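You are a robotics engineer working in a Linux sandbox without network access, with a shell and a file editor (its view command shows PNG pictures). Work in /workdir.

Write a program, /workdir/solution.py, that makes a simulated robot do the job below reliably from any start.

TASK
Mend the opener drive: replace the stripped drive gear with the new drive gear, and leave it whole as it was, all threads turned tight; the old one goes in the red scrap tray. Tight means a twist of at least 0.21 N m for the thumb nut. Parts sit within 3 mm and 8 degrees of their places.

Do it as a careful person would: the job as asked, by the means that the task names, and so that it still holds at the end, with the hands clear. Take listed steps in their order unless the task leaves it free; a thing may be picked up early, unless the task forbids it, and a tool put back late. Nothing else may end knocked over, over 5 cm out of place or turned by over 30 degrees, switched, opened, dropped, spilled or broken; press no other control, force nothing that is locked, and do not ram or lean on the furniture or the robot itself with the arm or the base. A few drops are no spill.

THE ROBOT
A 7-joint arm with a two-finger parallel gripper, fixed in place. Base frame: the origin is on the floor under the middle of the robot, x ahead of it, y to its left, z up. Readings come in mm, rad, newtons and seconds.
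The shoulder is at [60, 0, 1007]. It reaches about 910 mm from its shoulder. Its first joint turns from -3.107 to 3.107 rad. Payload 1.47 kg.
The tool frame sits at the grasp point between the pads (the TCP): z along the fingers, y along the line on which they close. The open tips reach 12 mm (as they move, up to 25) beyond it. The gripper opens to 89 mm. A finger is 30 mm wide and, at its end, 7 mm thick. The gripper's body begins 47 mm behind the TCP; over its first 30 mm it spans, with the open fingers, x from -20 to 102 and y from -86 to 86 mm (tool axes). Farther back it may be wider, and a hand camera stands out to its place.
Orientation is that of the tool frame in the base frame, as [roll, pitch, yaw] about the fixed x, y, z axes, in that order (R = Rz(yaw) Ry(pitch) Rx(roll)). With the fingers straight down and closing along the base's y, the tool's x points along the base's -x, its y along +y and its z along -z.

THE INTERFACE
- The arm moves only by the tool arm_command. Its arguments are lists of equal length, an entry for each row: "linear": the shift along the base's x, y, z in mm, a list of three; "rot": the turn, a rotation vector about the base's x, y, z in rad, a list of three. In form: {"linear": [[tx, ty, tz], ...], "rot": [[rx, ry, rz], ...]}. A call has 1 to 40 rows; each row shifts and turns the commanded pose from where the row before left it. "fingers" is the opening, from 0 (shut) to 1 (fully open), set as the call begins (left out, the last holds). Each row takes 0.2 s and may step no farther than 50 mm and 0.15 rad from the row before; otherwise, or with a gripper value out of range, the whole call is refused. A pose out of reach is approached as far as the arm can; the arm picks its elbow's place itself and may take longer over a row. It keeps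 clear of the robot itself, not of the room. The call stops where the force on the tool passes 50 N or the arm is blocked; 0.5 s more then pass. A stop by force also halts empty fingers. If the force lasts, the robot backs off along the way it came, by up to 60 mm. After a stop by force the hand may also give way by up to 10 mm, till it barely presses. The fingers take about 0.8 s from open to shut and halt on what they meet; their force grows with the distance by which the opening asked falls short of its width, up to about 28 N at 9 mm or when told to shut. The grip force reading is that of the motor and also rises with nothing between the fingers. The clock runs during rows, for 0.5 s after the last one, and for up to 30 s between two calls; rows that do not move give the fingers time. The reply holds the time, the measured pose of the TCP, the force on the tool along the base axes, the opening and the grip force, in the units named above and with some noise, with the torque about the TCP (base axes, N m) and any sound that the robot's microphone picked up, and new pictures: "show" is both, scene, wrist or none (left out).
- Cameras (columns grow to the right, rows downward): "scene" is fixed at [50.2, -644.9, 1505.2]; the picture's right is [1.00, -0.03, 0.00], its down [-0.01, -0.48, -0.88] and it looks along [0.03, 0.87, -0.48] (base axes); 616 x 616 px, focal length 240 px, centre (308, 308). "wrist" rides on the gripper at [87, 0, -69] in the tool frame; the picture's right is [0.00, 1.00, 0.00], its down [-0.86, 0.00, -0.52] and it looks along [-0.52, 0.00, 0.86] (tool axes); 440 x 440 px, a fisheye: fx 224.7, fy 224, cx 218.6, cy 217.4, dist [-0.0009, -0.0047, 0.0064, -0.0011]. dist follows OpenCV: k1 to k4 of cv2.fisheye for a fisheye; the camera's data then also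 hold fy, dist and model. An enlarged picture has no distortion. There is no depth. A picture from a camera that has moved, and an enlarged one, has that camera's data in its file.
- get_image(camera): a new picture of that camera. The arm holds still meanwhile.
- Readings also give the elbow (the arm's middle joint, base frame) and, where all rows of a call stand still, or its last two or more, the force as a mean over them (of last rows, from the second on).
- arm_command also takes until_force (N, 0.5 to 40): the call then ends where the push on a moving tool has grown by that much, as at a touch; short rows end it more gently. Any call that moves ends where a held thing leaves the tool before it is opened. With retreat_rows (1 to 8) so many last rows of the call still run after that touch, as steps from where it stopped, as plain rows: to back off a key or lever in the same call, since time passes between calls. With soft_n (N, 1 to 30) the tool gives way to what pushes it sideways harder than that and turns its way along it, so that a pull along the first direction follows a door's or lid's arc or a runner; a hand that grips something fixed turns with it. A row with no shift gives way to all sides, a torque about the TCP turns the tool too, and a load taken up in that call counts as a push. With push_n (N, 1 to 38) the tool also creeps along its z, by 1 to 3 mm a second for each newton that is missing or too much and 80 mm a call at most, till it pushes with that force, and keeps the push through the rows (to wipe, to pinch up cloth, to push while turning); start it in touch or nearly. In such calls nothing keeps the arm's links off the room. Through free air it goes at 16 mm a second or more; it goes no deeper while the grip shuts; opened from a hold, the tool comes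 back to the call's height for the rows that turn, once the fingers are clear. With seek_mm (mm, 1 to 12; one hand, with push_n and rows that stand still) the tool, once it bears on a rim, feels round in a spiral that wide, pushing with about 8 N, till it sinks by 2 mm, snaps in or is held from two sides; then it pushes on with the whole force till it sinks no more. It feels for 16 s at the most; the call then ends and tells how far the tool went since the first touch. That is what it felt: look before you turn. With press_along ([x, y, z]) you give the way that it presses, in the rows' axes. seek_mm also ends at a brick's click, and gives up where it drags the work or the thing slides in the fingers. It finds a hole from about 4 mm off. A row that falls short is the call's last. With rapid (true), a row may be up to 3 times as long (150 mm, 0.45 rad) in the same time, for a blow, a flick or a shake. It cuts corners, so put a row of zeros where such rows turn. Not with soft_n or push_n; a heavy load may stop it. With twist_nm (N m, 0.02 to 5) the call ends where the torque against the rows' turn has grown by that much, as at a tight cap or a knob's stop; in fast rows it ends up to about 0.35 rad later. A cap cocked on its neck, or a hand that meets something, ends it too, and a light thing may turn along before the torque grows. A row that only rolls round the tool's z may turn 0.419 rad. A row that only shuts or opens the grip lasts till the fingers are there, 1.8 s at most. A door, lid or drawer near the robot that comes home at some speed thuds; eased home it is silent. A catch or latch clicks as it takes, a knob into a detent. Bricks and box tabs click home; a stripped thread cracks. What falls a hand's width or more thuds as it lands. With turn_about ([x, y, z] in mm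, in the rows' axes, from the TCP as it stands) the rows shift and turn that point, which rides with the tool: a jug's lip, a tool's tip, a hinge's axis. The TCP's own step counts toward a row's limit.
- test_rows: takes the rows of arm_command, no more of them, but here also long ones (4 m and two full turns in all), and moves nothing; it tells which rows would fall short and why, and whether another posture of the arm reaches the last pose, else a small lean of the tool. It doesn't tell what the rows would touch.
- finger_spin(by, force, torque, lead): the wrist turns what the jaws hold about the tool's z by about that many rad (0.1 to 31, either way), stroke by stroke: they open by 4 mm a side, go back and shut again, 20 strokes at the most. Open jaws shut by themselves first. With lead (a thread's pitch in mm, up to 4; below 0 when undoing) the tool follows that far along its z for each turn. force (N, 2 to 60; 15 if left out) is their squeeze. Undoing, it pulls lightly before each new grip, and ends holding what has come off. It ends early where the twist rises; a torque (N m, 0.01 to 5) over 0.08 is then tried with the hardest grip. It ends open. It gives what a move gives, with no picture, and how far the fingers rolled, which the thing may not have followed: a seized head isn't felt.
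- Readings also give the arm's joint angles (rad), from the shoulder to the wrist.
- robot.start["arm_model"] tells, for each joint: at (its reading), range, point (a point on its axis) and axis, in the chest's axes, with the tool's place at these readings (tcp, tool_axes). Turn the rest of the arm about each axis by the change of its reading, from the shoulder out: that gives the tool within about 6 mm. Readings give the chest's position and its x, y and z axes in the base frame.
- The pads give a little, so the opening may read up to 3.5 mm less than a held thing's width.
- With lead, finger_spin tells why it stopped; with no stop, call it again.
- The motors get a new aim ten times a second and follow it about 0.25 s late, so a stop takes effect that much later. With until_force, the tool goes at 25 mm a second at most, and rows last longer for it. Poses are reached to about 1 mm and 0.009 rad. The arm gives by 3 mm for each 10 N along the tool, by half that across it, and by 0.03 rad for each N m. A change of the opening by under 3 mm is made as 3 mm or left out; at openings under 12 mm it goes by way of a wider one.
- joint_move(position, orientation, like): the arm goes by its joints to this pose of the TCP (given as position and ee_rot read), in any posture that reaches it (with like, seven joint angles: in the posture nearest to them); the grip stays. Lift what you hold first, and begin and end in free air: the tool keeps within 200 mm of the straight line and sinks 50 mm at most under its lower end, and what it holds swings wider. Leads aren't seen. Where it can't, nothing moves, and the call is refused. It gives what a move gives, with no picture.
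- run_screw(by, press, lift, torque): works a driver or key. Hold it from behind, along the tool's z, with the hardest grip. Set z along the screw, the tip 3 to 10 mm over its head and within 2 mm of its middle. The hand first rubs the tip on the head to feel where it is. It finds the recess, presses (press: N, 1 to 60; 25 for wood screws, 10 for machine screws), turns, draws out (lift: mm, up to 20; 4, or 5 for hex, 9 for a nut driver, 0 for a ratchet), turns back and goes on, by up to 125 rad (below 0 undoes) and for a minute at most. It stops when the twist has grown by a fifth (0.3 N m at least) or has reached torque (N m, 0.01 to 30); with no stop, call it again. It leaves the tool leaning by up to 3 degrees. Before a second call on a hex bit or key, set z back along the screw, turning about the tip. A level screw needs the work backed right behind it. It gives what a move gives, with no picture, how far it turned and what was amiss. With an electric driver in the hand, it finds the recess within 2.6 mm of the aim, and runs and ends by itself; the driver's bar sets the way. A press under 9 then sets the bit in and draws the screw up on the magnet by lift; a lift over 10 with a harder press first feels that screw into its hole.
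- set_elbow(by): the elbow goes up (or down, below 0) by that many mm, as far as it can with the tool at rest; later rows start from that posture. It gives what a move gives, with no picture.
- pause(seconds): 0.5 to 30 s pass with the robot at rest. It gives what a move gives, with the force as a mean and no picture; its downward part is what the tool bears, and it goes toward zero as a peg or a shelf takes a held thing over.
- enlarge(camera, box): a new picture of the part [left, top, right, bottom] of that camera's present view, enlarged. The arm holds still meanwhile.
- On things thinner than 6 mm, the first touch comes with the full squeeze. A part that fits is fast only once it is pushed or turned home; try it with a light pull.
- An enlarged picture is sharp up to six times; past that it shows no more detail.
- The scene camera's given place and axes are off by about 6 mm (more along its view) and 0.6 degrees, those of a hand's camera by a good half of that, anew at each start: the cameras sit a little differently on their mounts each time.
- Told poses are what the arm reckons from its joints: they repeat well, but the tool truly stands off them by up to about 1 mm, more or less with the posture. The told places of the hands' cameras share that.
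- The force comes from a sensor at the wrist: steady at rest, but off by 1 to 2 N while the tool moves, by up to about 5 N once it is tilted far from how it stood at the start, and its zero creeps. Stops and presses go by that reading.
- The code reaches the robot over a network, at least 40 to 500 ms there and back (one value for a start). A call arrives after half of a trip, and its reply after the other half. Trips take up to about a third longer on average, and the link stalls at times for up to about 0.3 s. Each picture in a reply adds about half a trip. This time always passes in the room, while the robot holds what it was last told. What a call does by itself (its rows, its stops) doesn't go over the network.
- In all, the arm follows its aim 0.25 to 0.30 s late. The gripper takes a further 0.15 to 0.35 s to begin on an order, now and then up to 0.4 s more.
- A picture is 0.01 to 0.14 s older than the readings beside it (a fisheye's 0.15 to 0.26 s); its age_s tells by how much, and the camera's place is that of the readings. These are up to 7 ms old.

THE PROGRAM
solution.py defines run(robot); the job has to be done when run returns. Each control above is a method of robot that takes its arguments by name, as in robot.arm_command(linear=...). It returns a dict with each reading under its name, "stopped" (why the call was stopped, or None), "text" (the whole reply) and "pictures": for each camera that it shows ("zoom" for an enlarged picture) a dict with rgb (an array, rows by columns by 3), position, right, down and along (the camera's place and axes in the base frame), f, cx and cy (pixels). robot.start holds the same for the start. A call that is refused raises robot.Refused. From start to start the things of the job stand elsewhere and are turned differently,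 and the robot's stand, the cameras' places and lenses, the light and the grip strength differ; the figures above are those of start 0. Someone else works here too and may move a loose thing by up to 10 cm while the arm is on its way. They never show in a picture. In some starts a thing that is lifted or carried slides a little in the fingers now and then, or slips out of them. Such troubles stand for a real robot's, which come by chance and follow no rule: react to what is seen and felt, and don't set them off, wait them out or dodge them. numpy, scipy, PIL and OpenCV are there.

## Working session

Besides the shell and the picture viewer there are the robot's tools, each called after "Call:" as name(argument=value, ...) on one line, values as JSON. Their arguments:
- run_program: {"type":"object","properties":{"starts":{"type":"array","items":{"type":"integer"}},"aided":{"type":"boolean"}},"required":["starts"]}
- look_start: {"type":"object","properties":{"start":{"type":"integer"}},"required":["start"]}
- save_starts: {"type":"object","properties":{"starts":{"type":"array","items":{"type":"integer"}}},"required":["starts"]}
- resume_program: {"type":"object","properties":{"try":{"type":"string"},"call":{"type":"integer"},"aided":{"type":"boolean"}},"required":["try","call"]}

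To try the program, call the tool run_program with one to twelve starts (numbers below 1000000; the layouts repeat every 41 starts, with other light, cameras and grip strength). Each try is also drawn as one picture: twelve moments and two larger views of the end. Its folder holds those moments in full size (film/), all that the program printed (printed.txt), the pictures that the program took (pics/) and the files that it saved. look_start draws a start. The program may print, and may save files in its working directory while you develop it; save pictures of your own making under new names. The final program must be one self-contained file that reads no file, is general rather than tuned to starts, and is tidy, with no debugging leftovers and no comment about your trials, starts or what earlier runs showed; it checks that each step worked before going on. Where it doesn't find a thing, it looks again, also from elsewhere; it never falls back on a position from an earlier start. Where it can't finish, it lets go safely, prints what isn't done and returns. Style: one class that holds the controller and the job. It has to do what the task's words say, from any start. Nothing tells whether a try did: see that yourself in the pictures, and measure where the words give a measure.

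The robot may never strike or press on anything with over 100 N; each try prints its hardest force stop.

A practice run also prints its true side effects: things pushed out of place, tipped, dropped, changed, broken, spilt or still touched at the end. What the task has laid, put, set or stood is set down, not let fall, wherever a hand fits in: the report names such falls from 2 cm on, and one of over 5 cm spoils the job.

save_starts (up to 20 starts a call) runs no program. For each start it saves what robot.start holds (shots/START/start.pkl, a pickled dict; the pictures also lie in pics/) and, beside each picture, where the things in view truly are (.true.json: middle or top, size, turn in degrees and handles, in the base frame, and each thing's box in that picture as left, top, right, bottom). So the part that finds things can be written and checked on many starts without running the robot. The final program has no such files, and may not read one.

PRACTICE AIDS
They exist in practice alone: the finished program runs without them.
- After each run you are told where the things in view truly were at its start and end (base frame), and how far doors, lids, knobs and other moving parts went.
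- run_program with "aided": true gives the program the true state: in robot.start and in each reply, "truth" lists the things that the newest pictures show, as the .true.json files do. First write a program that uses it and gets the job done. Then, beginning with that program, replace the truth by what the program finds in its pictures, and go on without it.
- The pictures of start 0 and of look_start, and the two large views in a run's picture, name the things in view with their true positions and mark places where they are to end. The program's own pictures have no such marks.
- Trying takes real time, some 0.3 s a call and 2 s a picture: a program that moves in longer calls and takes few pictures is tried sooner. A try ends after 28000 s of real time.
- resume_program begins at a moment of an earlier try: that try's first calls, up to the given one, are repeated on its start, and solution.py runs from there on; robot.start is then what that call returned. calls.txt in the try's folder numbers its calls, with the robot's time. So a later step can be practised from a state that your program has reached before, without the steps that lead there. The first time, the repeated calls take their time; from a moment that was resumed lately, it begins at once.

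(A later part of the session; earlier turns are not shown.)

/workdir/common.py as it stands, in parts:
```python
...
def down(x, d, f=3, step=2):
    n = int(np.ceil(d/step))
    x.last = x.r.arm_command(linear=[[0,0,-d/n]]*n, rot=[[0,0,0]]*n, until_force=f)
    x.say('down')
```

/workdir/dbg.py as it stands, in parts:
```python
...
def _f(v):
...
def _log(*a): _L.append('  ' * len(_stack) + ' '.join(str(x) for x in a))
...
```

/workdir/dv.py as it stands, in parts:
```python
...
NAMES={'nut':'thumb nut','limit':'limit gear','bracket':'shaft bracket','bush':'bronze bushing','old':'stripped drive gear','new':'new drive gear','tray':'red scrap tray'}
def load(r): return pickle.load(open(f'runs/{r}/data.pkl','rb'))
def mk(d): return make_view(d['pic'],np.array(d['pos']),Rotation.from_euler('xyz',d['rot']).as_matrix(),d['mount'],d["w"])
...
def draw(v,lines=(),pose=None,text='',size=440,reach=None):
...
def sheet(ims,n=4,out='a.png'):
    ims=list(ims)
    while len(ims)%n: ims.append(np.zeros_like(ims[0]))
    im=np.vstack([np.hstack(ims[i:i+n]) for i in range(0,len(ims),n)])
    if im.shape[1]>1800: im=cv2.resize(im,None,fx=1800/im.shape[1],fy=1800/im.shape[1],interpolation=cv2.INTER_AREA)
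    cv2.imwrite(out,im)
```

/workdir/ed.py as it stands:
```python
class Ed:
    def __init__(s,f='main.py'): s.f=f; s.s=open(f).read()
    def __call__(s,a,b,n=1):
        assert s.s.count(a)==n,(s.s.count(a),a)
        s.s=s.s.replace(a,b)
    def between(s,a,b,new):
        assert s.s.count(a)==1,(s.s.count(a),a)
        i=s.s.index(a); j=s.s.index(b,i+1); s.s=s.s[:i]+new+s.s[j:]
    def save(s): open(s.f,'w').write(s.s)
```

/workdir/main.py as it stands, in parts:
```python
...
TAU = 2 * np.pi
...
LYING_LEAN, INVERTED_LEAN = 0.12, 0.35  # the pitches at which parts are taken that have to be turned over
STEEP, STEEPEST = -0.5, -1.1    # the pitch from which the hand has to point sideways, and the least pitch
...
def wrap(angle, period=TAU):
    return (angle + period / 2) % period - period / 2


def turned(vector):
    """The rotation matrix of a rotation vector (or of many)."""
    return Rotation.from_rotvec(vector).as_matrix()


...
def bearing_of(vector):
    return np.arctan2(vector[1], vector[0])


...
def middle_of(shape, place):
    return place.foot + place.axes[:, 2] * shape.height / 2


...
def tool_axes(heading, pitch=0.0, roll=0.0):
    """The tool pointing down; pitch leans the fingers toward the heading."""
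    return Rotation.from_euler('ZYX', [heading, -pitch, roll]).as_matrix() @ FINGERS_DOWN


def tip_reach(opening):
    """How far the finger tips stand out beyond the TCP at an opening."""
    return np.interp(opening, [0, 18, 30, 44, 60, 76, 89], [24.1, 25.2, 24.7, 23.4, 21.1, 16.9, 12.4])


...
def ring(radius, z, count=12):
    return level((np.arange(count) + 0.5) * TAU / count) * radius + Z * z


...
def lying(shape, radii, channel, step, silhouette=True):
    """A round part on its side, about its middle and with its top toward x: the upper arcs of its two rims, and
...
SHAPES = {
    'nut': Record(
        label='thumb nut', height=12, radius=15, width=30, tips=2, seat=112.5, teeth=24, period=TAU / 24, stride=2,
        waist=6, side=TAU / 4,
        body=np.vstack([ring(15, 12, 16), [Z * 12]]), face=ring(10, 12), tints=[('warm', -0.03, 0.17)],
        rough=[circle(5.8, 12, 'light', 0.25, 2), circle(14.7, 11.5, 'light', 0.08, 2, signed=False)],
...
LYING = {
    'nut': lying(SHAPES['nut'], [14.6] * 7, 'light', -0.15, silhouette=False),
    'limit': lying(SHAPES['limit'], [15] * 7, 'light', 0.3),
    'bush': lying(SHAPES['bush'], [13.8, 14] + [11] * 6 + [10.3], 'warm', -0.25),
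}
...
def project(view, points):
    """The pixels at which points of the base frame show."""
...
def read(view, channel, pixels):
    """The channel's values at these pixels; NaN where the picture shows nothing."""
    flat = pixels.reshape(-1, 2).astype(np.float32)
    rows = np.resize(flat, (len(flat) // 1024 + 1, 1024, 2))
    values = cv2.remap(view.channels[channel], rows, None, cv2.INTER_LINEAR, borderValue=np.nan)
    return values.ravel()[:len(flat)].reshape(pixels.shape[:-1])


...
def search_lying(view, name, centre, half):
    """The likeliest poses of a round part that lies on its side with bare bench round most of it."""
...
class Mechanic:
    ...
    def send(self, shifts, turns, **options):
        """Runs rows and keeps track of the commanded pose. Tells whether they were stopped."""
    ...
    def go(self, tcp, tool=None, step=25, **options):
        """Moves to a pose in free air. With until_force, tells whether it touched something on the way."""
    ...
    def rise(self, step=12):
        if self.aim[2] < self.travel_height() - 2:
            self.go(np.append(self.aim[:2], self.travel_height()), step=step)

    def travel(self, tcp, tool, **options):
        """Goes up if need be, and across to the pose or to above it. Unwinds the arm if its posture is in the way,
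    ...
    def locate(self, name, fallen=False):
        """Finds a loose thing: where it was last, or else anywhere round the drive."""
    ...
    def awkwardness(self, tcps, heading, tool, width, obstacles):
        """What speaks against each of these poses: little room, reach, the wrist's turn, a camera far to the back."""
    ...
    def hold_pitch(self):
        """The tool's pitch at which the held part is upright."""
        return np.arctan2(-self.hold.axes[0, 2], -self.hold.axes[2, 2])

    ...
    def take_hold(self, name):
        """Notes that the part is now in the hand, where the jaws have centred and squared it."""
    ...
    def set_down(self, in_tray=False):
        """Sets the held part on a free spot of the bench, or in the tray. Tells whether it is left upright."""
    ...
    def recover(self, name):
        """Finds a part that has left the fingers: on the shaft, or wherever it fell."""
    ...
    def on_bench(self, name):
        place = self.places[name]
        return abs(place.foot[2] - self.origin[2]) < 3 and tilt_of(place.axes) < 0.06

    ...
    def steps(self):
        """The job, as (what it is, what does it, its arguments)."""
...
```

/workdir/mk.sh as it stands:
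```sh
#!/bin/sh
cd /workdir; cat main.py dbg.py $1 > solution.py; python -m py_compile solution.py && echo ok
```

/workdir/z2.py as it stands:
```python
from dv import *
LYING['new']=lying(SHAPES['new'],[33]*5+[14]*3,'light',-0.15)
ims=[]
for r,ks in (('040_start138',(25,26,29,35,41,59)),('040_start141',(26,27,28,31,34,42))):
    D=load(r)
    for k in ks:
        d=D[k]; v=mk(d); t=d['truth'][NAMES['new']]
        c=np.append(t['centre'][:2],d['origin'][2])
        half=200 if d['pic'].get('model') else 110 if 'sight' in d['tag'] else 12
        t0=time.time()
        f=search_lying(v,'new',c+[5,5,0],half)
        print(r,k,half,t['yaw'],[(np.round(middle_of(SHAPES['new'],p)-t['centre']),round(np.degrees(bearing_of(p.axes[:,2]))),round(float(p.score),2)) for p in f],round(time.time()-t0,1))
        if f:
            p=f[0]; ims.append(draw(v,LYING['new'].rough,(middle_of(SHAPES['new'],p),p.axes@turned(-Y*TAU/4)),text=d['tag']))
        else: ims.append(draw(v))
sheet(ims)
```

View /workdir/a.png

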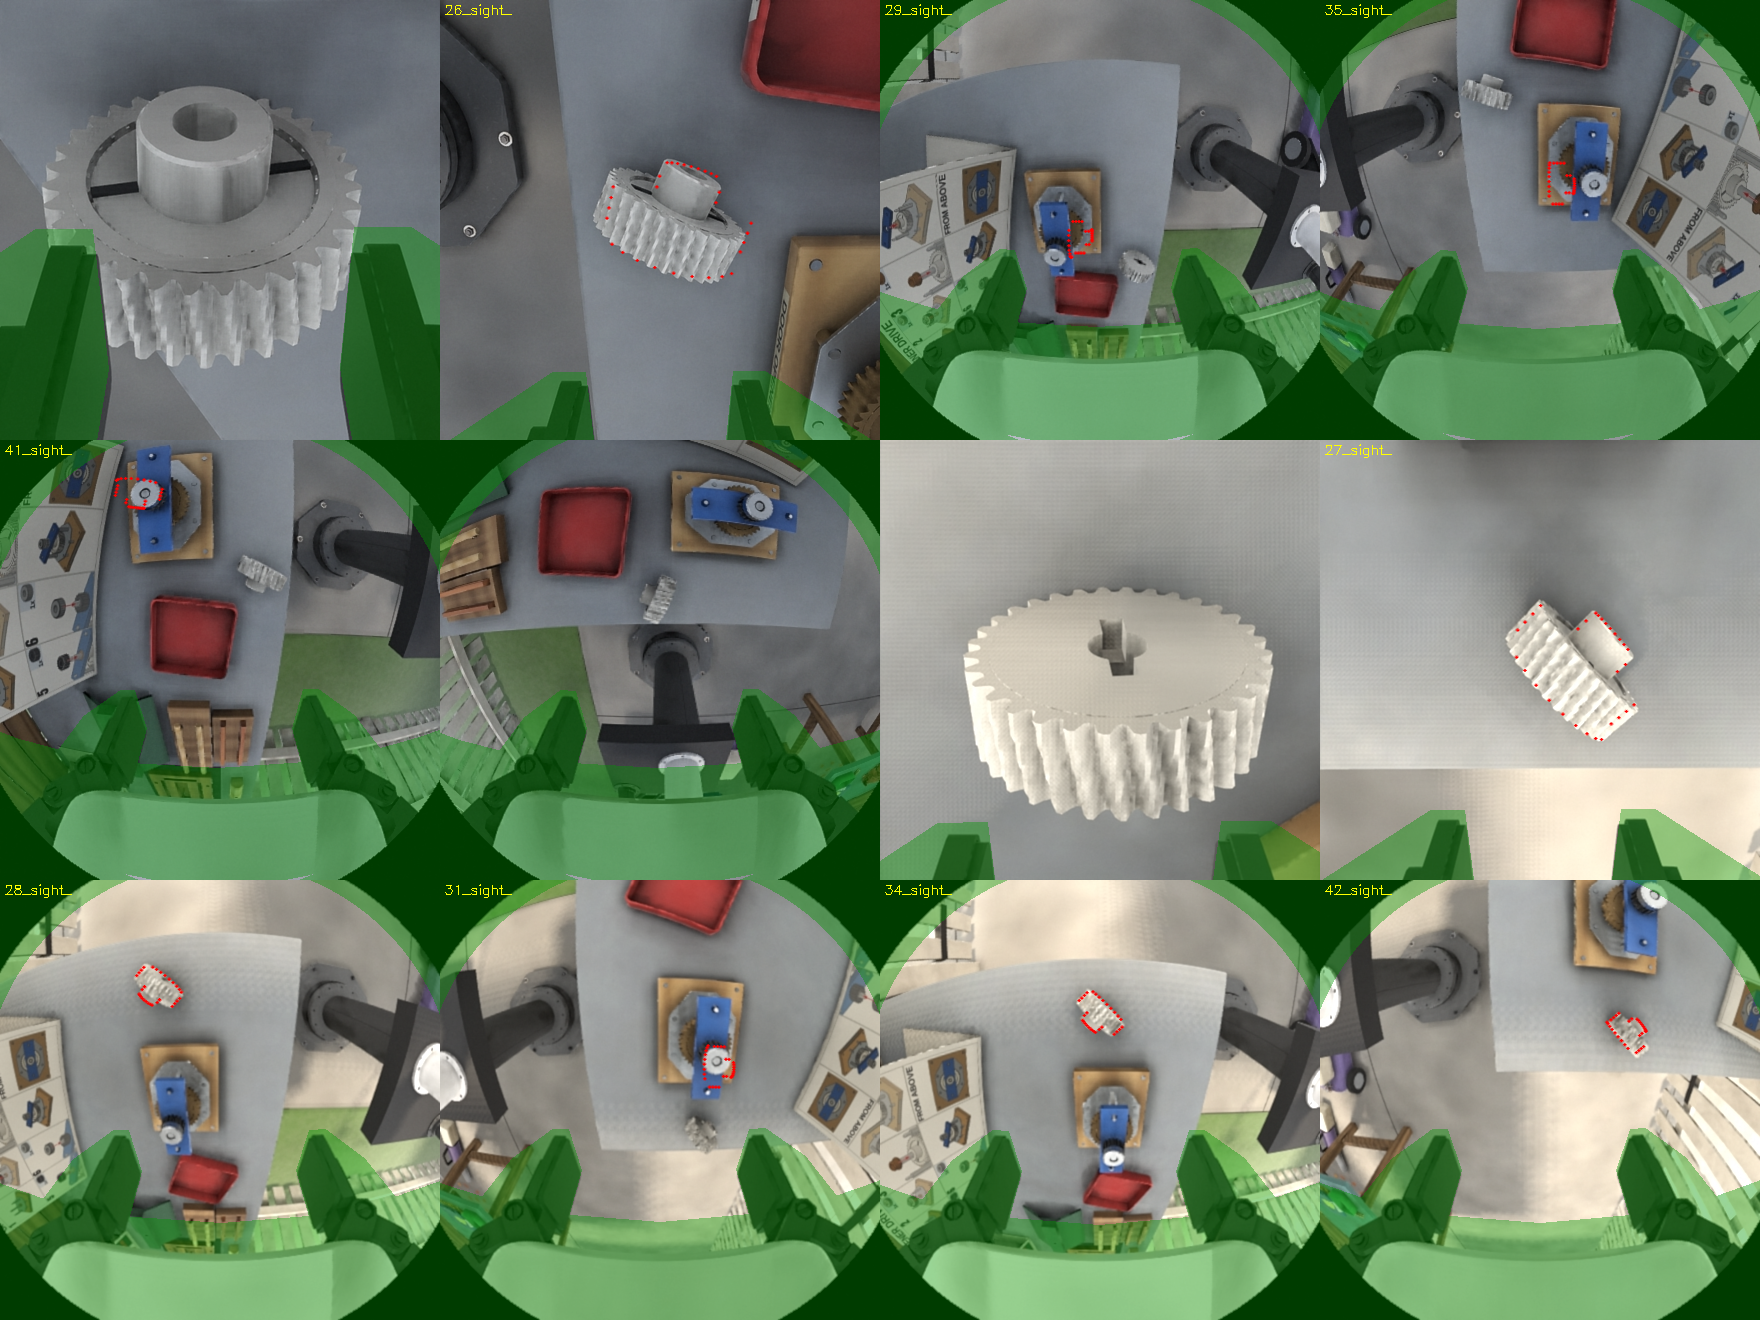

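```bash
cd /workdir && cp main.py main_v10.py && python - <<'E'
from ed import Ed
rep=Ed()
rep("""    'bush': lying(SHAPES['bush'], [13.8, 14] + [11] * 6 + [10.3], 'warm', -0.25),
""","""    'bush': lying(SHAPES['bush'], [13.8, 14] + [11] * 6 + [10.3], 'warm', -0.25),
    'old': lying(SHAPES['old'], [33] * 5 + [14] * 3, 'warm', -0.15),
    'new': lying(SHAPES['new'], [33] * 5 + [14] * 3, 'light', -0.12),
""")
rep("below + ring(2 * shape.radius, 0, 24)","below + ring(shape.radius + 15, 0, 24)")
rep("""                if deliver and (name == 'old' or abs(self.hold_pitch()) < 0.2):
""","""                if deliver and not self.needs_righting():
""")
rep("""    def scrap(self):
""","""    def needs_righting(self):
        \"\"\"Whether the held part has to be stood on the bench and gripped anew. The stripped gear may be upside down.\"\"\"
        pitch = self.hold_pitch()
        return abs(wrap(pitch, TAU / 2)) > 0.6 if self.held == 'old' else abs(pitch) > 0.2

    def scrap(self):
""")
rep.save()
E
awk 'length>120' main.py
sed -i '/^LYING/d' z2.py; python z2.py
cat > h_gear2.py <<'E'

def _rest(m, tilt):
    m.plan_rest = lambda: (float(np.clip(wrap(m.hold_pitch() + tilt), STEEPEST, 0.42)), tilt)
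    aw = m.awkwardness
    m.awkwardness = lambda tcps, h, tool, w, o: aw(tcps, h, tool, w, o) if tilt > 0 or abs(tool[2, 0] + np.sin(LYING_LEAN)) > 1e-6 else aw(tcps, h + np.pi, tool_axes(h + np.pi, LYING_LEAN), w, o)
    try: m.set_down()
    finally: del m.plan_rest, m.awkwardness

def _grab(m, name, middle, heading, lean):
    tool = tool_axes(heading, lean)
    tcp = middle + tool[:, 2] * (4 - tip_reach(68))
    m.travel(tcp, tool, fingers=80 / 89); m.go(tcp + Z * 50, tool, step=20); m.go(tcp, tool, step=5, until_force=8)
    m.send([0 * Z], [0 * Z], fingers=0.0)
    if m.reply['grip_width'] < 40: raise InterruptedError
    m.take_hold(name); m.hold.width = 68; m.rise(step=6)

def _on_side(m, name):
    _log('HOOK on side', name)
    shape = SHAPES[name]
    for _ in range(2):
      try:
        m.locate(name); place = m.places[name]
        obstacles = m.obstacles(name, m.origin[2])
        def cost(h):
            tool = tool_axes(h, 0.35)
            return m.awkwardness((place.foot + Z * 12 - tool[:, 2] * 15)[None], h, tool, 68, obstacles)[0]
        h = min((m.bearing - k * TAU / 16 for k in range(-2, 11)), key=cost)
        _grab(m, name, place.foot + Z * 12 - tool_axes(h, 0.35)[:, 0] * 2, h, 0.35)
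        _rest(m, -shape.side)
        _log('HOOK lying', _f(m.places[name]))
        break
      except InterruptedError:
        _log('HOOK slip'); m.recover(name)
        if not m.on_bench(name): break
    p = m.places[name]
    m.places[name] = Record(foot=np.append(p.foot[:2] + 20, m.origin[2] + 100), axes=np.eye(3))
    _log('HOOK turned', name)

def HOOK(m):
    s = m.steps()
    m.steps = lambda: s[:3] + [('x', _on_side, (m, 'new')), ('y', m.bring, ('new', None))] + s[3:8] + [('p', m.bring, ('old', None)), ('x', _on_side, (m, 'old'))] + s[8:10]
E
./mk.sh h_gear2.py
```

```text
040_start138 25 12 155.0 [(array([-3.,  1.,  1.]), 50, 0.56)] 0.2
040_start138 26 110 155.0 [(array([2., 0., 1.]), 75, 0.61)] 0.3
040_start138 29 200 155.0 [(array([ 98., -72.,   1.]), 180, 0.54), (array([135., -30.,   1.]), -60, 0.51)] 1.2
040_start138 35 200 155.0 [(array([0., 2., 1.]), 60, 0.55)] 1.3
040_start138 41 200 155.0 [(array([0., 0., 1.]), 60, 0.6), (array([ 165., -125.,    1.]), 75, 0.52), (array([-120.,  -82.,    1.]), -75, 0.42)] 1.6
040_start138 59 200 155.0 [(array([-8.,  5.,  1.]), 60, 0.49)] 1.6
040_start141 26 12 -45.0 [(array([ 6.,  1., -0.]), 40, 0.46)] 0.2
040_start141 27 110 -45.0 [(array([ 0.,  0., -0.]), 45, 0.54), (array([-18., -30.,  -0.]), 135, 0.21), (array([15., 32., -0.]), 0, 0.19)] 0.3
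040_start141 28 200 -45.0 [(array([ 0.,  0., -0.]), 45, 0.73), (array([-10., 108.,  -0.]), 90, 0.38)] 1.4
040_start141 31 200 -45.0 [(array([  8., 125.,  -0.]), 0, 0.56), (array([192.,  50.,  -0.]), -150, 0.28), (array([-68., 180.,  -0.]), 180, 0.25)] 1.5
040_start141 34 200 -45.0 [(array([-2.,  0., -0.]), 45, 0.78), (array([-150.,  -62.,   -0.]), -75, 0.4), (array([-35., 112.,  -0.]), 90, 0.34), (array([  2., 115.,  -0.]), 105, 0.33)] 1.6
040_start141 42 200 -45.0 [(array([-2.,  2., -0.]), 45, 0.63), (array([102., -80.,  -0.]), -120, 0.32)] 1.5
ok
```

Call:
run_program(starts=[138,141,142,143], aided=true)

```text
start 138: the program ran to its end; ended at 841 s after 517 calls; force stops 0; side effects: none; picture: runs/041_start138/film.png
truly, at the start (base frame, mm): new drive gear middle [539.0, -145.0, 758.0], turned 8.0 degrees; shaft bracket middle [650.0, -40.0, 830.0], turned -90.0 degrees; limit gear middle [650.0, -40.0, 844.0], turned -90.0 degrees; thumb nut middle [650.0, -40.0, 858.0], turned -90.0 degrees; stripped drive gear middle [650.0, -40.0, 804.0], turned -90.0 degrees; scrap top [627.0, 168.0, 744.0], turned -98.0 degrees
truly, at the end (base frame, mm): new drive gear middle [649.0, -196.0, 758.0], turned -45.0 degrees; bronze bushing middle [561.0, 73.0, 747.0], turned -90.0 degrees; shaft bracket middle [526.0, -145.0, 745.0], turned -90.0 degrees; limit gear middle [526.0, -39.0, 748.0], turned -90.0 degrees; thumb nut middle [533.0, 24.0, 746.0], turned 111.0 degrees; stripped drive gear middle [565.0, -179.0, 774.0], turned -46.0 degrees; scrap top [627.0, 168.0, 744.0], turned -98.0 degrees; red scrap tray middle [627.0, 168.0, 755.0], turned -98.0 degrees; leaflet middle [870.0, 20.0, 873.0], turned -105.0 degrees
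Stopped: the stripped drive gear could not be brought to its place. Not done: scrap the stripped gear, fit the new drive gear.
END t 840.7 calls 517 views 126

start 141: the program ran to its end; ended at 561 s after 386 calls; force stops 0; side effects: none; picture: runs/041_start141/film.png
truly, at the start (base frame, mm): new drive gear middle [558.0, -92.0, 758.0], turned -54.0 degrees; shaft bracket middle [600.0, 60.0, 830.0], turned -90.0 degrees; limit gear middle [600.0, 60.0, 844.0], turned -90.0 degrees; thumb nut middle [600.0, 60.0, 858.0], turned -90.0 degrees; stripped drive gear middle [600.0, 60.0, 804.0], turned -90.0 degrees; scrap top [578.0, 289.0, 744.0], turned -111.0 degrees; red scrap tray middle [578.0, 289.0, 755.0], turned -111.0 degrees; seed fence middle [484.0, 525.0, 763.0], turned -90.0 degrees; feeder perch middle [573.0, 525.0, 771.0], turned -90.0 degrees; seed fence middle [526.0, 525.0, 763.0], turned -90.0 degrees
truly, at the end (base frame, mm): new drive gear middle [599.0, -93.0, 758.0], turned -166.0 degrees; bronze bushing middle [511.0, 173.0, 747.0], turned -90.0 degrees; shaft bracket middle [477.0, -44.0, 745.0], turned -90.0 degrees; limit gear middle [476.0, 61.0, 748.0], turned -90.0 degrees; thumb nut middle [483.0, 124.0, 746.0], turned -75.0 degrees; stripped drive gear middle [523.0, -142.0, 774.0], turned -22.0 degrees; scrap top [578.0, 289.0, 744.0], turned -111.0 degrees; red scrap tray middle [578.0, 289.0, 755.0], turned -111.0 degrees
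Stopped: the stripped drive gear was not found. Not done: scrap the stripped gear, fit the new drive gear.
END t 561.1 calls 386 views 90

start 142: the program ran to its end; ended at 632 s after 361 calls; force stops 0; side effects: none; picture: runs/041_start142/film.png
truly, at the start (base frame, mm): new drive gear middle [553.0, 450.0, 758.0], turned -59.0 degrees; shaft bracket middle [453.0, 537.0, 830.0], turned -45.0 degrees; limit gear middle [453.0, 537.0, 844.0], turned -45.0 degrees; thumb nut middle [453.0, 537.0, 858.0], turned -45.0 degrees; stripped drive gear middle [453.0, 537.0, 804.0], turned -45.0 degrees; scrap top [267.0, 595.0, 744.0], turned -43.0 degrees
truly, at the end (base frame, mm): new drive gear middle [549.0, 421.0, 758.0], turned -61.0 degrees; bronze bushing middle [543.0, 341.0, 747.0], turned -45.0 degrees; shaft bracket middle [439.0, 376.0, 745.0], turned -45.0 degrees; limit gear middle [364.0, 451.0, 748.0], turned -45.0 degrees; thumb nut middle [325.0, 500.0, 746.0], turned 140.0 degrees; stripped drive gear middle [520.0, 351.0, 773.0], turned 23.0 degrees; scrap top [267.0, 595.0, 744.0], turned -43.0 degrees; red scrap tray middle [267.0, 595.0, 755.0], turned -43.0 degrees
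Stopped: the stripped drive gear was not found. Not done: scrap the stripped gear, fit the new drive gear.
END t 631.4 calls 361 views 62

start 143: the program ran to its end; ended at 621 s after 376 calls; force stops 0; side effects: none; picture: runs/041_start143/film.png
truly, at the start (base frame, mm): new drive gear middle [601.0, 22.0, 758.0], turned 42.0 degrees; shaft bracket middle [700.0, 60.0, 830.0], turned -90.0 degrees; limit gear middle [700.0, 60.0, 844.0], turned -90.0 degrees; thumb nut middle [700.0, 60.0, 858.0], turned -90.0 degrees; stripped drive gear middle [700.0, 60.0, 804.0], turned -90.0 degrees; scrap top [711.0, 256.0, 744.0], turned -112.0 degrees
truly, at the end (base frame, mm): new drive gear middle [697.0, -88.0, 758.0], turned 51.0 degrees; bronze bushing middle [612.0, 173.0, 747.0], turned -90.0 degrees; shaft bracket middle [570.0, -37.0, 745.0], turned -90.0 degrees; limit gear middle [570.0, 68.0, 748.0], turned -90.0 degrees; thumb nut middle [583.0, 123.0, 746.0], turned 103.0 degrees; stripped drive gear middle [613.0, -140.0, 774.0], turned 157.0 degrees; scrap top [711.0, 256.0, 744.0], turned -112.0 degrees; red scrap tray middle [711.0, 256.0, 755.0], turned -112.0 degrees; leaflet middle [954.0, 134.0, 873.0], turned -91.0 degrees
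Stopped: the stripped drive gear was not found. Not done: scrap the stripped gear, fit the new drive gear.
END t 620.6 calls 376 views 77
```

```bash
cd /workdir && for s in 138 141 142 143; do echo "== $s"; grep -E "HOOK|< inspect|< pick|< set_down|RAISED|< sight_lying" runs/041_start$s/log.txt | awk '/HOOK on side new/{p=1} /HOOK on side old/{q=1} {if (p && n<22) {print; n++} else if (q && m<22) {print; m++}}' | cut -c1-170; done
```

```text
== 138
HOOK on side new
    < inspect P([ 538.86 -144.63  740.91] yaw 7.6 tilt 0.0 sc 1.04) ERR [-0.13  0.37  0.91] yaw -0.4 tilt 0.0 vs 0 cpu 0.4
< set_down False  cpu 1.0
HOOK lying P([ 650.71 -204.31  774.71] yaw 157.6 tilt 90.0 sc 0.00)
HOOK turned new
    < sight_lying False  cpu 0.4
      < inspect None TRUE [653.0, -248.0, 774.0] tilt 90 cpu 0.4
      < inspect None TRUE [653.0, -248.0, 774.0] tilt 90 cpu 0.4
      < inspect None TRUE [653.0, -248.0, 774.0] tilt 90 cpu 0.4
      < inspect None TRUE [653.0, -248.0, 774.0] tilt 90 cpu 0.4
      < inspect None TRUE [653.0, -248.0, 774.0] tilt 90 cpu 0.4
      < inspect P([ 660.01 -231.49  774.57] yaw -115.0 tilt 90.0 sc 0.83) ERR [-0.6   0.2   0.57] yaw 88.0 tilt 90.0 vs 90 cpu 0.3
    < sight_lying True  cpu 2.3
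      < inspect P([ 660.61 -230.19  774.57] yaw -115.0 tilt 90.0 sc 0.83) ERR [0.   1.5  0.57] yaw 88.0 tilt 90.0 vs 90 cpu 0.3
  < pick True  cpu 0.3
  < set_down True  cpu 1.9
  < pick True  cpu 0.2
  < set_down True  cpu 0.5
  < pick True  cpu 0.0
  < set_down True  cpu 0.5
  < pick True  cpu 0.0
  < set_down True  cpu 0.3
HOOK on side old
    < inspect P([505.33 100.42 740.65] yaw 89.7 tilt 0.0 sc 0.93) ERR [-0.67  0.42  0.65] yaw -0.3 tilt 0.0 vs 0 cpu 0.4
< set_down False  cpu 1.4
HOOK lying P([ 593.48 -152.29  774.59] yaw -44.9 tilt 90.0 sc 0.00)
HOOK turned old
      < inspect None TRUE [565.0, -179.0, 774.0] tilt 90 cpu 0.2
    < sight_lying False  cpu 0.3
      < inspect P([ 575.83 -165.27  774.57] yaw -135.0 tilt 90.0 sc 0.88) ERR [-1.9   1.    0.57] yaw -89.0 tilt 90.0 vs 90 cpu 0.3
    < sight_lying True  cpu 0.5
      < inspect None TRUE [565.0, -179.0, 774.0] tilt 90 cpu 0.3
  < pick False  cpu 0.4
      < inspect None TRUE [565.0, -179.0, 774.0] tilt 90 cpu 0.3
    < sight_lying False  cpu 0.4
      < inspect P([ 576.43 -165.97  774.57] yaw -135.0 tilt 90.0 sc 0.88) ERR [-1.3   0.3   0.57] yaw -89.0 tilt 90.0 vs 90 cpu 0.3
    < sight_lying True  cpu 0.5
      < inspect None TRUE [565.0, -179.0, 774.0] tilt 90 cpu 0.3
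  < pick False  cpu 0.4
      < inspect None TRUE [565.0, -179.0, 774.0] tilt 90 cpu 0.3
    < sight_lying False  cpu 0.4
      < inspect P([ 575.83 -165.47  774.57] yaw -135.0 tilt 90.0 sc 0.88) ERR [-1.9   0.8   0.57] yaw -89.0 tilt 90.0 vs 90 cpu 0.3
    < sight_lying True  cpu 0.5
      < inspect None TRUE [565.0, -179.0, 774.0] tilt 90 cpu 0.3
== 141
HOOK on side new
    < inspect P([557.38 -91.69 740.7 ] yaw 125.2 tilt 0.0 sc 1.03) ERR [-0.62  0.31  0.7 ] yaw -0.8 tilt 0.0 vs 0 cpu 0.4
< set_down False  cpu 1.1
HOOK lying P([ 600.54 -104.68  774.18] yaw 157.6 tilt 90.0 sc 0.00)
HOOK turned new
    < sight_lying False  cpu 0.3
      < inspect None TRUE [591.0, -145.0, 774.0] tilt 90 cpu 0.4
      < inspect None TRUE [591.0, -145.0, 774.0] tilt 90 cpu 0.4
      < inspect None TRUE [591.0, -145.0, 774.0] tilt 90 cpu 0.4
      < inspect P([ 597.26 -127.49  774.12] yaw -110.0 tilt 90.0 sc 0.77) ERR [0.1  0.6  0.12] yaw -87.0 tilt 90.0 vs 90 cpu 0.2
    < sight_lying True  cpu 2.1
      < inspect P([ 600.7  -128.91  774.12] yaw -120.0 tilt 90.0 sc 0.80) ERR [0.7  0.5  0.12] yaw 83.0 tilt 90.0 vs 90 cpu 0.2
  < pick True  cpu 0.3
  < set_down True  cpu 1.0
  < pick True  cpu 0.2
  < set_down True  cpu 0.5
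  < pick True  cpu 0.0
  < set_down True  cpu 0.4
  < pick True  cpu 0.0
      < inspect P([599.01 -92.03 740.49] yaw 13.8 tilt 0.0 sc 1.01) ERR [0.01 0.97 0.49] yaw -0.2 tilt 0.0 vs 0 cpu 0.4
  < set_down True  cpu 0.8
  < pick True  cpu 0.0
HOOK on side old
    < inspect P([454.45 199.89 740.31] yaw 89.8 tilt 0.0 sc 0.92) ERR [-1.55 -0.11  0.31] yaw -0.2 tilt 0.0 vs 0 cpu 0.4
< set_down False  cpu 1.5
HOOK lying P([ 537.54 -104.84  774.14] yaw -22.4 tilt 90.0 sc 0.00)
HOOK turned old
    < sight_lying False  cpu 0.1
      < inspect P([ 528.66 -124.59  774.12] yaw -110.0 tilt 90.0 sc 0.82) ERR [-0.5   0.5   0.12] yaw -88.0 tilt 90.0 vs 90 cpu 0.3
    < sight_lying True  cpu 0.9
      < inspect None TRUE [523.0, -142.0, 774.0] tilt 90 cpu 0.3
  < pick False  cpu 0.3
      < inspect None TRUE [523.0, -142.0, 774.0] tilt 90 cpu 0.3
    < sight_lying False  cpu 0.5
    < sight_lying False  cpu 0.7
      < inspect None TRUE [523.0, -142.0, 774.0] tilt 90 cpu 0.4
      < inspect None TRUE [523.0, -142.0, 774.0] tilt 90 cpu 0.4
      < inspect None TRUE [523.0, -142.0, 774.0] tilt 90 cpu 0.4
      < inspect None TRUE [523.0, -142.0, 774.0] tilt 90 cpu 0.4
      < inspect None TRUE [523.0, -142.0, 774.0] tilt 90 cpu 0.4
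    < sight_lying False  cpu 0.4
      < inspect None TRUE [523.0, -142.0, 774.0] tilt 90 cpu 0.4
      < inspect None TRUE [523.0, -142.0, 774.0] tilt 90 cpu 0.4
      < inspect None TRUE [523.0, -142.0, 774.0] tilt 90 cpu 0.4
== 142
HOOK on side new
    < inspect P([552.9  450.42 739.65] yaw 120.7 tilt 0.0 sc 1.04) ERR [-0.1   0.42 -0.35] yaw -0.3 tilt 0.0 vs 0 cpu 0.4
< set_down False  cpu 1.4
HOOK lying P([570.24 421.79 773.71] yaw -157.4 tilt 90.0 sc 0.00)
HOOK turned new
      < inspect None TRUE [585.0, 385.0, 774.0] tilt 90 cpu 0.3
    < sight_lying False  cpu 0.7
      < inspect None TRUE [585.0, 385.0, 774.0] tilt 90 cpu 0.4
      < inspect None TRUE [585.0, 385.0, 774.0] tilt 90 cpu 0.4
      < inspect P([577.99 403.01 773.57] yaw -65.0 tilt 90.0 sc 0.77) ERR [ 0.6   1.7  -0.43] yaw -88.0 tilt 90.0 vs 90 cpu 0.3
    < sight_lying True  cpu 2.1
      < inspect P([578.64 402.81 773.57] yaw -70.0 tilt 90.0 sc 0.74) ERR [-0.2   0.9  -0.43] yaw 87.0 tilt 90.0 vs 90 cpu 0.3
  < pick True  cpu 0.3
  < set_down True  cpu 0.9
  < pick True  cpu 0.2
  < set_down True  cpu 0.5
  < pick True  cpu 0.0
  < set_down True  cpu 0.5
  < pick True  cpu 0.0
      < inspect P([549.01 421.63 739.78] yaw 118.4 tilt 0.0 sc 1.04) ERR [ 0.01  0.63 -0.22] yaw -0.6 tilt 0.0 vs 0 cpu 0.4
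  < set_down True  cpu 1.0
  < pick True  cpu 0.0
HOOK on side old
    < inspect P([508.67 305.52 739.62] yaw 134.5 tilt 0.0 sc 0.94) ERR [-0.33  0.52 -0.38] yaw -0.5 tilt 0.0 vs 0 cpu 0.4
< set_down False  cpu 2.2
HOOK lying P([505.97 387.   773.6 ] yaw 22.6 tilt 90.0 sc 0.00)
HOOK turned old
    < sight_lying False  cpu 0.1
    < sight_lying False  cpu 0.2
    < sight_lying False  cpu 0.2
    < sight_lying False  cpu 0.2
    < sight_lying False  cpu 0.2
    < sight_lying False  cpu 0.1
    < sight_lying False  cpu 0.2
    < sight_lying False  cpu 0.1
    < sight_lying False  cpu 0.4
  < locate RAISED RuntimeError('the stripped drive gear was not found')
< bring RAISED RuntimeError('the stripped drive gear was not found')
== 143
HOOK on side new
    < inspect P([600.42  23.08 740.47] yaw 40.9 tilt 0.0 sc 1.04) ERR [-0.58  1.08  0.47] yaw -1.1 tilt 0.0 vs 0 cpu 0.4
< set_down False  cpu 1.2
HOOK lying P([ 700.01 -104.87  774.34] yaw 157.4 tilt 90.0 sc 0.00)
HOOK turned new
    < sight_lying False  cpu 0.4
      < inspect None TRUE [691.0, -145.0, 773.0] tilt 90 cpu 0.4
      < inspect None TRUE [691.0, -145.0, 773.0] tilt 90 cpu 0.4
      < inspect None TRUE [691.0, -145.0, 773.0] tilt 90 cpu 0.4
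      < inspect None TRUE [691.0, -145.0, 773.0] tilt 90 cpu 0.4
      < inspect P([ 697.91 -128.69  774.19] yaw -115.0 tilt 90.0 sc 0.87) ERR [-0.7   0.    1.19] yaw -89.0 tilt 90.0 vs 90 cpu 0.2
    < sight_lying True  cpu 2.0
      < inspect P([ 699.9  -128.81  774.19] yaw -120.0 tilt 90.0 sc 0.79) ERR [-0.1   0.6   1.19] yaw 86.0 tilt 90.0 vs 90 cpu 0.2
  < pick True  cpu 0.3
  < set_down True  cpu 0.9
  < pick True  cpu 0.2
  < set_down True  cpu 0.5
  < pick True  cpu 0.0
  < set_down True  cpu 0.4
  < pick True  cpu 0.0
      < inspect P([697.16 -87.67 740.94] yaw 50.7 tilt 0.0 sc 1.00) ERR [0.16 0.33 0.94] yaw -0.3 tilt 0.0 vs 0 cpu 0.4
  < set_down True  cpu 0.9
HOOK on side old
    < inspect P([ 624.67 -142.31  740.39] yaw 89.4 tilt 0.0 sc 0.79) ERR [-0.33  0.69  0.39] yaw -0.6 tilt 0.0 vs 0 cpu 0.4
< set_down False  cpu 1.4
HOOK lying P([ 630.01 -104.72  774.21] yaw -22.6 tilt 90.0 sc 0.00)
HOOK turned old
      < inspect None TRUE [613.0, -140.0, 774.0] tilt 90 cpu 0.4
    < sight_lying False  cpu 0.1
    < sight_lying False  cpu 0.5
      < inspect None TRUE [613.0, -140.0, 774.0] tilt 90 cpu 0.4
    < sight_lying False  cpu 0.2
      < inspect None TRUE [613.0, -140.0, 774.0] tilt 90 cpu 0.4
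    < sight_lying False  cpu 0.3
      < inspect None TRUE [613.0, -140.0, 774.0] tilt 90 cpu 0.4
    < sight_lying False  cpu 0.3
    < sight_lying False  cpu 0.7
      < inspect None TRUE [613.0, -140.0, 774.0] tilt 90 cpu 0.4
      < inspect None TRUE [613.0, -140.0, 774.0] tilt 90 cpu 0.4
      < inspect None TRUE [613.0, -140.0, 774.0] tilt 90 cpu 0.4
    < sight_lying False  cpu 0.4
    < sight_lying False  cpu 0.7
      < inspect None TRUE [613.0, -140.0, 774.0] tilt 90 cpu 0.4
      < inspect None TRUE [613.0, -140.0, 774.0] tilt 90 cpu 0.4
```

```bash
cd /workdir && cat > z3.py <<'E'
from dv import *
ims=[]
for r in ('041_start138','041_start141','041_start142','041_start143'):
    D=load(r); n=0; seen=set()
    for k,d in enumerate(D):
        t=d['truth'].get(NAMES['old'])
        if not t or not 80<t['tilt']<100 or d['held']: continue
        v=mk(d); q=project(v,np.array(t['centre']))
        key=(tuple(np.round(np.array(d['pos'])/10)),d['pic'].get('model'),d['stack'][-1])
        if not (0<q.min() and q.max()<v.lens['rgb'].shape[0]) or key in seen or d['stack'][-1]=='sight': continue
        seen.add(key)
        c=np.append(t['centre'][:2],d['origin'][2])
        f=search_lying(v,'old',c,12)
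        S=LYING['old']
        pts=np.array(t['centre'])+S.face
        vals=[np.round(read(v,ch,project(v,pts)),2) for ch in ('warm','red')]
        print(r,k,d['tag'],t['yaw'],[(np.round(middle_of(SHAPES['old'],p)-t['centre']),round(np.degrees(bearing_of(p.axes[:,2]))),round(float(p.score),2)) for p in f],*vals)
        n+=1
        if n<=4:
          if f:
            p=f[0]; ims.append(draw(v,S.rough,(middle_of(SHAPES['old'],p),p.axes@turned(-Y*TAU/4)),text=d['tag']))
          else: ims.append(draw(v,text=d['tag']))
sheet(ims)
E
python z3.py
```

```text
041_start138 46 46_sight_lying_ -46.0 [(array([-2.,  1.,  1.]), -135, 0.62)] [0.25 0.26 0.25 0.24] [0.08 0.09 0.09 0.09]
041_start138 47 47_inspect_ -46.0 [] [0.25 0.25 0.25 0.25] [0.08 0.09 0.08 0.09]
041_start138 49 49_sight_lying_ -46.0 [(array([-1., -0.,  1.]), -135, 0.7)] [0.25 0.25 0.24 0.25] [0.09 0.09 0.08 0.09]
041_start138 50 50_inspect_ -46.0 [(array([-2.,  1.,  1.]), -135, 0.89)] [0.23 0.26 0.25 0.25] [0.09 0.09 0.09 0.08]
041_start138 51 51_inspect_ -46.0 [] [0.21 0.25 0.23 0.25] [0.09 0.09 0.09 0.09]
041_start138 53 53_sight_lying_ -46.0 [(array([-0., -0.,  1.]), -135, 0.64)] [0.25 0.25 0.25 0.25] [0.08 0.08 0.08 0.08]
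041_start138 54 54_inspect_ -46.0 [] [0.25 0.25 0.25 0.25] [0.08 0.08 0.08 0.08]
041_start138 58 58_inspect_ -46.0 [] [0.24 0.25 0.24 0.24] [0.09 0.08 0.09 0.08]
041_start138 65 65_inspect_ -46.0 [] [0.21 0.24 0.23 0.25] [0.08 0.09 0.09 0.09]
041_start138 81 81_sight_lying_ -46.0 [(array([-1., -0.,  1.]), -135, 0.64)] [0.25 0.25 0.25 0.25] [0.08 0.08 0.08 0.08]
041_start138 82 82_inspect_ -46.0 [] [0.25 0.25 0.25 0.25] [0.08 0.08 0.08 0.09]
041_start141 46 46_sight_lying_ -22.0 [(array([ 3., 11.,  0.]), 75, 0.51)] [0.3  0.3  0.3  0.32] [0.1  0.11 0.1  0.11]
041_start141 48 48_sight_lying_ -22.0 [] [0.3  0.31 0.3  0.31] [0.11 0.1  0.1  0.1 ]
041_start141 49 49_inspect_ -22.0 [(array([-1.,  1.,  0.]), -110, 0.81)] [0.31 0.31 0.31 0.3 ] [0.11 0.1  0.11 0.1 ]
041_start141 50 50_inspect_ -22.0 [] [0.28 0.29 0.26 0.29] [0.1  0.11 0.1  0.11]
041_start141 52 52_sight_lying_ -22.0 [] [0.31 0.31 0.3  0.3 ] [0.1  0.1  0.1  0.11]
041_start141 53 53_inspect_ -22.0 [] [0.3 0.3 0.3 0.3] [0.1 0.1 0.1 0.1]
041_start141 57 57_inspect_ -22.0 [] [0.29 0.31 0.3  0.32] [0.1  0.11 0.11 0.11]
041_start141 62 62_sight_lying_ -22.0 [(array([-2., -2.,  0.]), -120, 0.33)] [0.3  0.32 0.3  0.32] [0.1  0.11 0.11 0.12]
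041_start141 69 69_inspect_ -22.0 [] [0.3  0.31 0.3  0.33] [0.1  0.11 0.1  0.12]
041_start141 70 70_sight_lying_ -22.0 [] [0.3  0.32 0.3  0.32] [0.1  0.11 0.11 0.11]
041_start141 72 72_sight_lying_ -22.0 [(array([-0.,  1.,  0.]), -110, 0.64)] [0.31 0.31 0.3  0.31] [0.11 0.11 0.11 0.11]
041_start141 73 73_inspect_ -22.0 [] [0.3  0.31 0.31 0.31] [0.11 0.1  0.11 0.1 ]
041_start141 75 75_inspect_ -22.0 [] [0.28 0.32 0.3  0.31] [0.1  0.11 0.11 0.11]
041_start141 80 80_sight_lying_ -22.0 [] [0.3  0.32 0.3  0.32] [0.11 0.11 0.11 0.12]
041_start141 82 82_sight_lying_ -22.0 [] [0.31 0.31 0.31 0.3 ] [0.11 0.1  0.11 0.1 ]
041_start141 86 86_inspect_ -22.0 [] [0.31 0.32 0.32 0.32] [0.11 0.11 0.11 0.11]
041_start141 89 89_sight_lying_ -22.0 [] [0.32 0.32 0.33 0.31] [0.11 0.11 0.12 0.11]
041_start142 45 45_sight_lying_ 23.0 [(array([ 1., -0.,  1.]), -70, 0.36)] [0.17 0.16 0.17 0.15] [0.03 0.03 0.03 0.03]
041_start142 47 47_sight_lying_ 23.0 [] [0.15 0.17 0.16 0.17] [0.03 0.03 0.03 0.03]
041_start142 49 49_sight_lying_ 23.0 [] [0.16 0.18 0.16 0.17] [0.03 0.03 0.03 0.03]
041_start142 53 53_sight_lying_ 23.0 [] [0.16 0.16 0.17 0.16] [0.03 0.03 0.03 0.03]
041_start142 55 55_sight_lying_ 23.0 [] [0.16 0.17 0.16 0.17] [0.03 0.03 0.03 0.03]
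041_start142 57 57_sight_lying_ 23.0 [] [0.16 0.17 0.16 0.17] [0.03 0.03 0.03 0.03]
041_start142 59 59_sight_lying_ 23.0 [] [0.16 0.17 0.16 0.17] [0.03 0.03 0.03 0.03]
041_start142 61 61_sight_lying_ 23.0 [] [0.17 0.18 0.17 0.18] [0.03 0.03 0.03 0.03]
041_start143 48 48_inspect_ 157.0 [(array([ 5., 11.,  0.]), 70, 0.49)] [ nan  nan 0.3  0.32] [ nan  nan 0.11 0.12]
041_start143 49 49_sight_lying_ 157.0 [(array([ 4., 11.,  0.]), 70, 0.51)] [ nan  nan 0.3  0.31] [ nan  nan 0.11 0.12]
041_start143 51 51_sight_lying_ 157.0 [(array([-1.,  1.,  0.]), -110, 0.57)] [0.29 0.3  0.29 0.3 ] [0.11 0.12 0.11 0.12]
041_start143 53 53_inspect_ 157.0 [(array([ 6., 12.,  0.]), 60, 0.46)] [0.3  0.31 0.3  0.31] [0.11 0.12 0.11 0.12]
041_start143 54 54_sight_lying_ 157.0 [(array([-2., -1.,  0.]), -115, 0.33)] [0.3  0.31 0.3  0.32] [0.11 0.12 0.11 0.12]
041_start143 59 59_inspect_ 157.0 [(array([ 3., 11.,  0.]), 70, 0.53)] [0.3  0.31 0.3  0.31] [0.12 0.12 0.11 0.12]
041_start143 60 60_sight_lying_ 157.0 [(array([ 3., 12.,  0.]), 75, 0.33)] [0.3  0.32 0.3  0.31] [0.11 0.12 0.11 0.12]
041_start143 62 62_sight_lying_ 157.0 [(array([-1.,  1.,  0.]), -110, 0.53)] [0.3  0.31 0.3  0.3 ] [0.11 0.12 0.12 0.12]
041_start143 64 64_inspect_ 157.0 [(array([ 6., 12.,  0.]), 65, 0.48)] [0.29 0.32 0.32 0.32] [0.11 0.12 0.12 0.12]
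041_start143 67 67_sight_lying_ 157.0 [(array([ 6., 12.,  0.]), 55, 0.32)] [0.32 0.32 0.32 0.32] [0.12 0.12 0.12 0.12]
041_start143 69 69_sight_lying_ 157.0 [(array([-0.,  1.,  0.]), -115, 0.48)] [0.31 0.31 0.3  0.31] [0.11 0.12 0.12 0.11]
041_start143 75 75_inspect_ 157.0 [] [0.32 0.32 0.32 0.31] [0.12 0.12 0.12 0.12]
041_start143 76 76_sight_lying_ 157.0 [] [ nan 0.31  nan 0.31] [ nan 0.12  nan 0.12]
```

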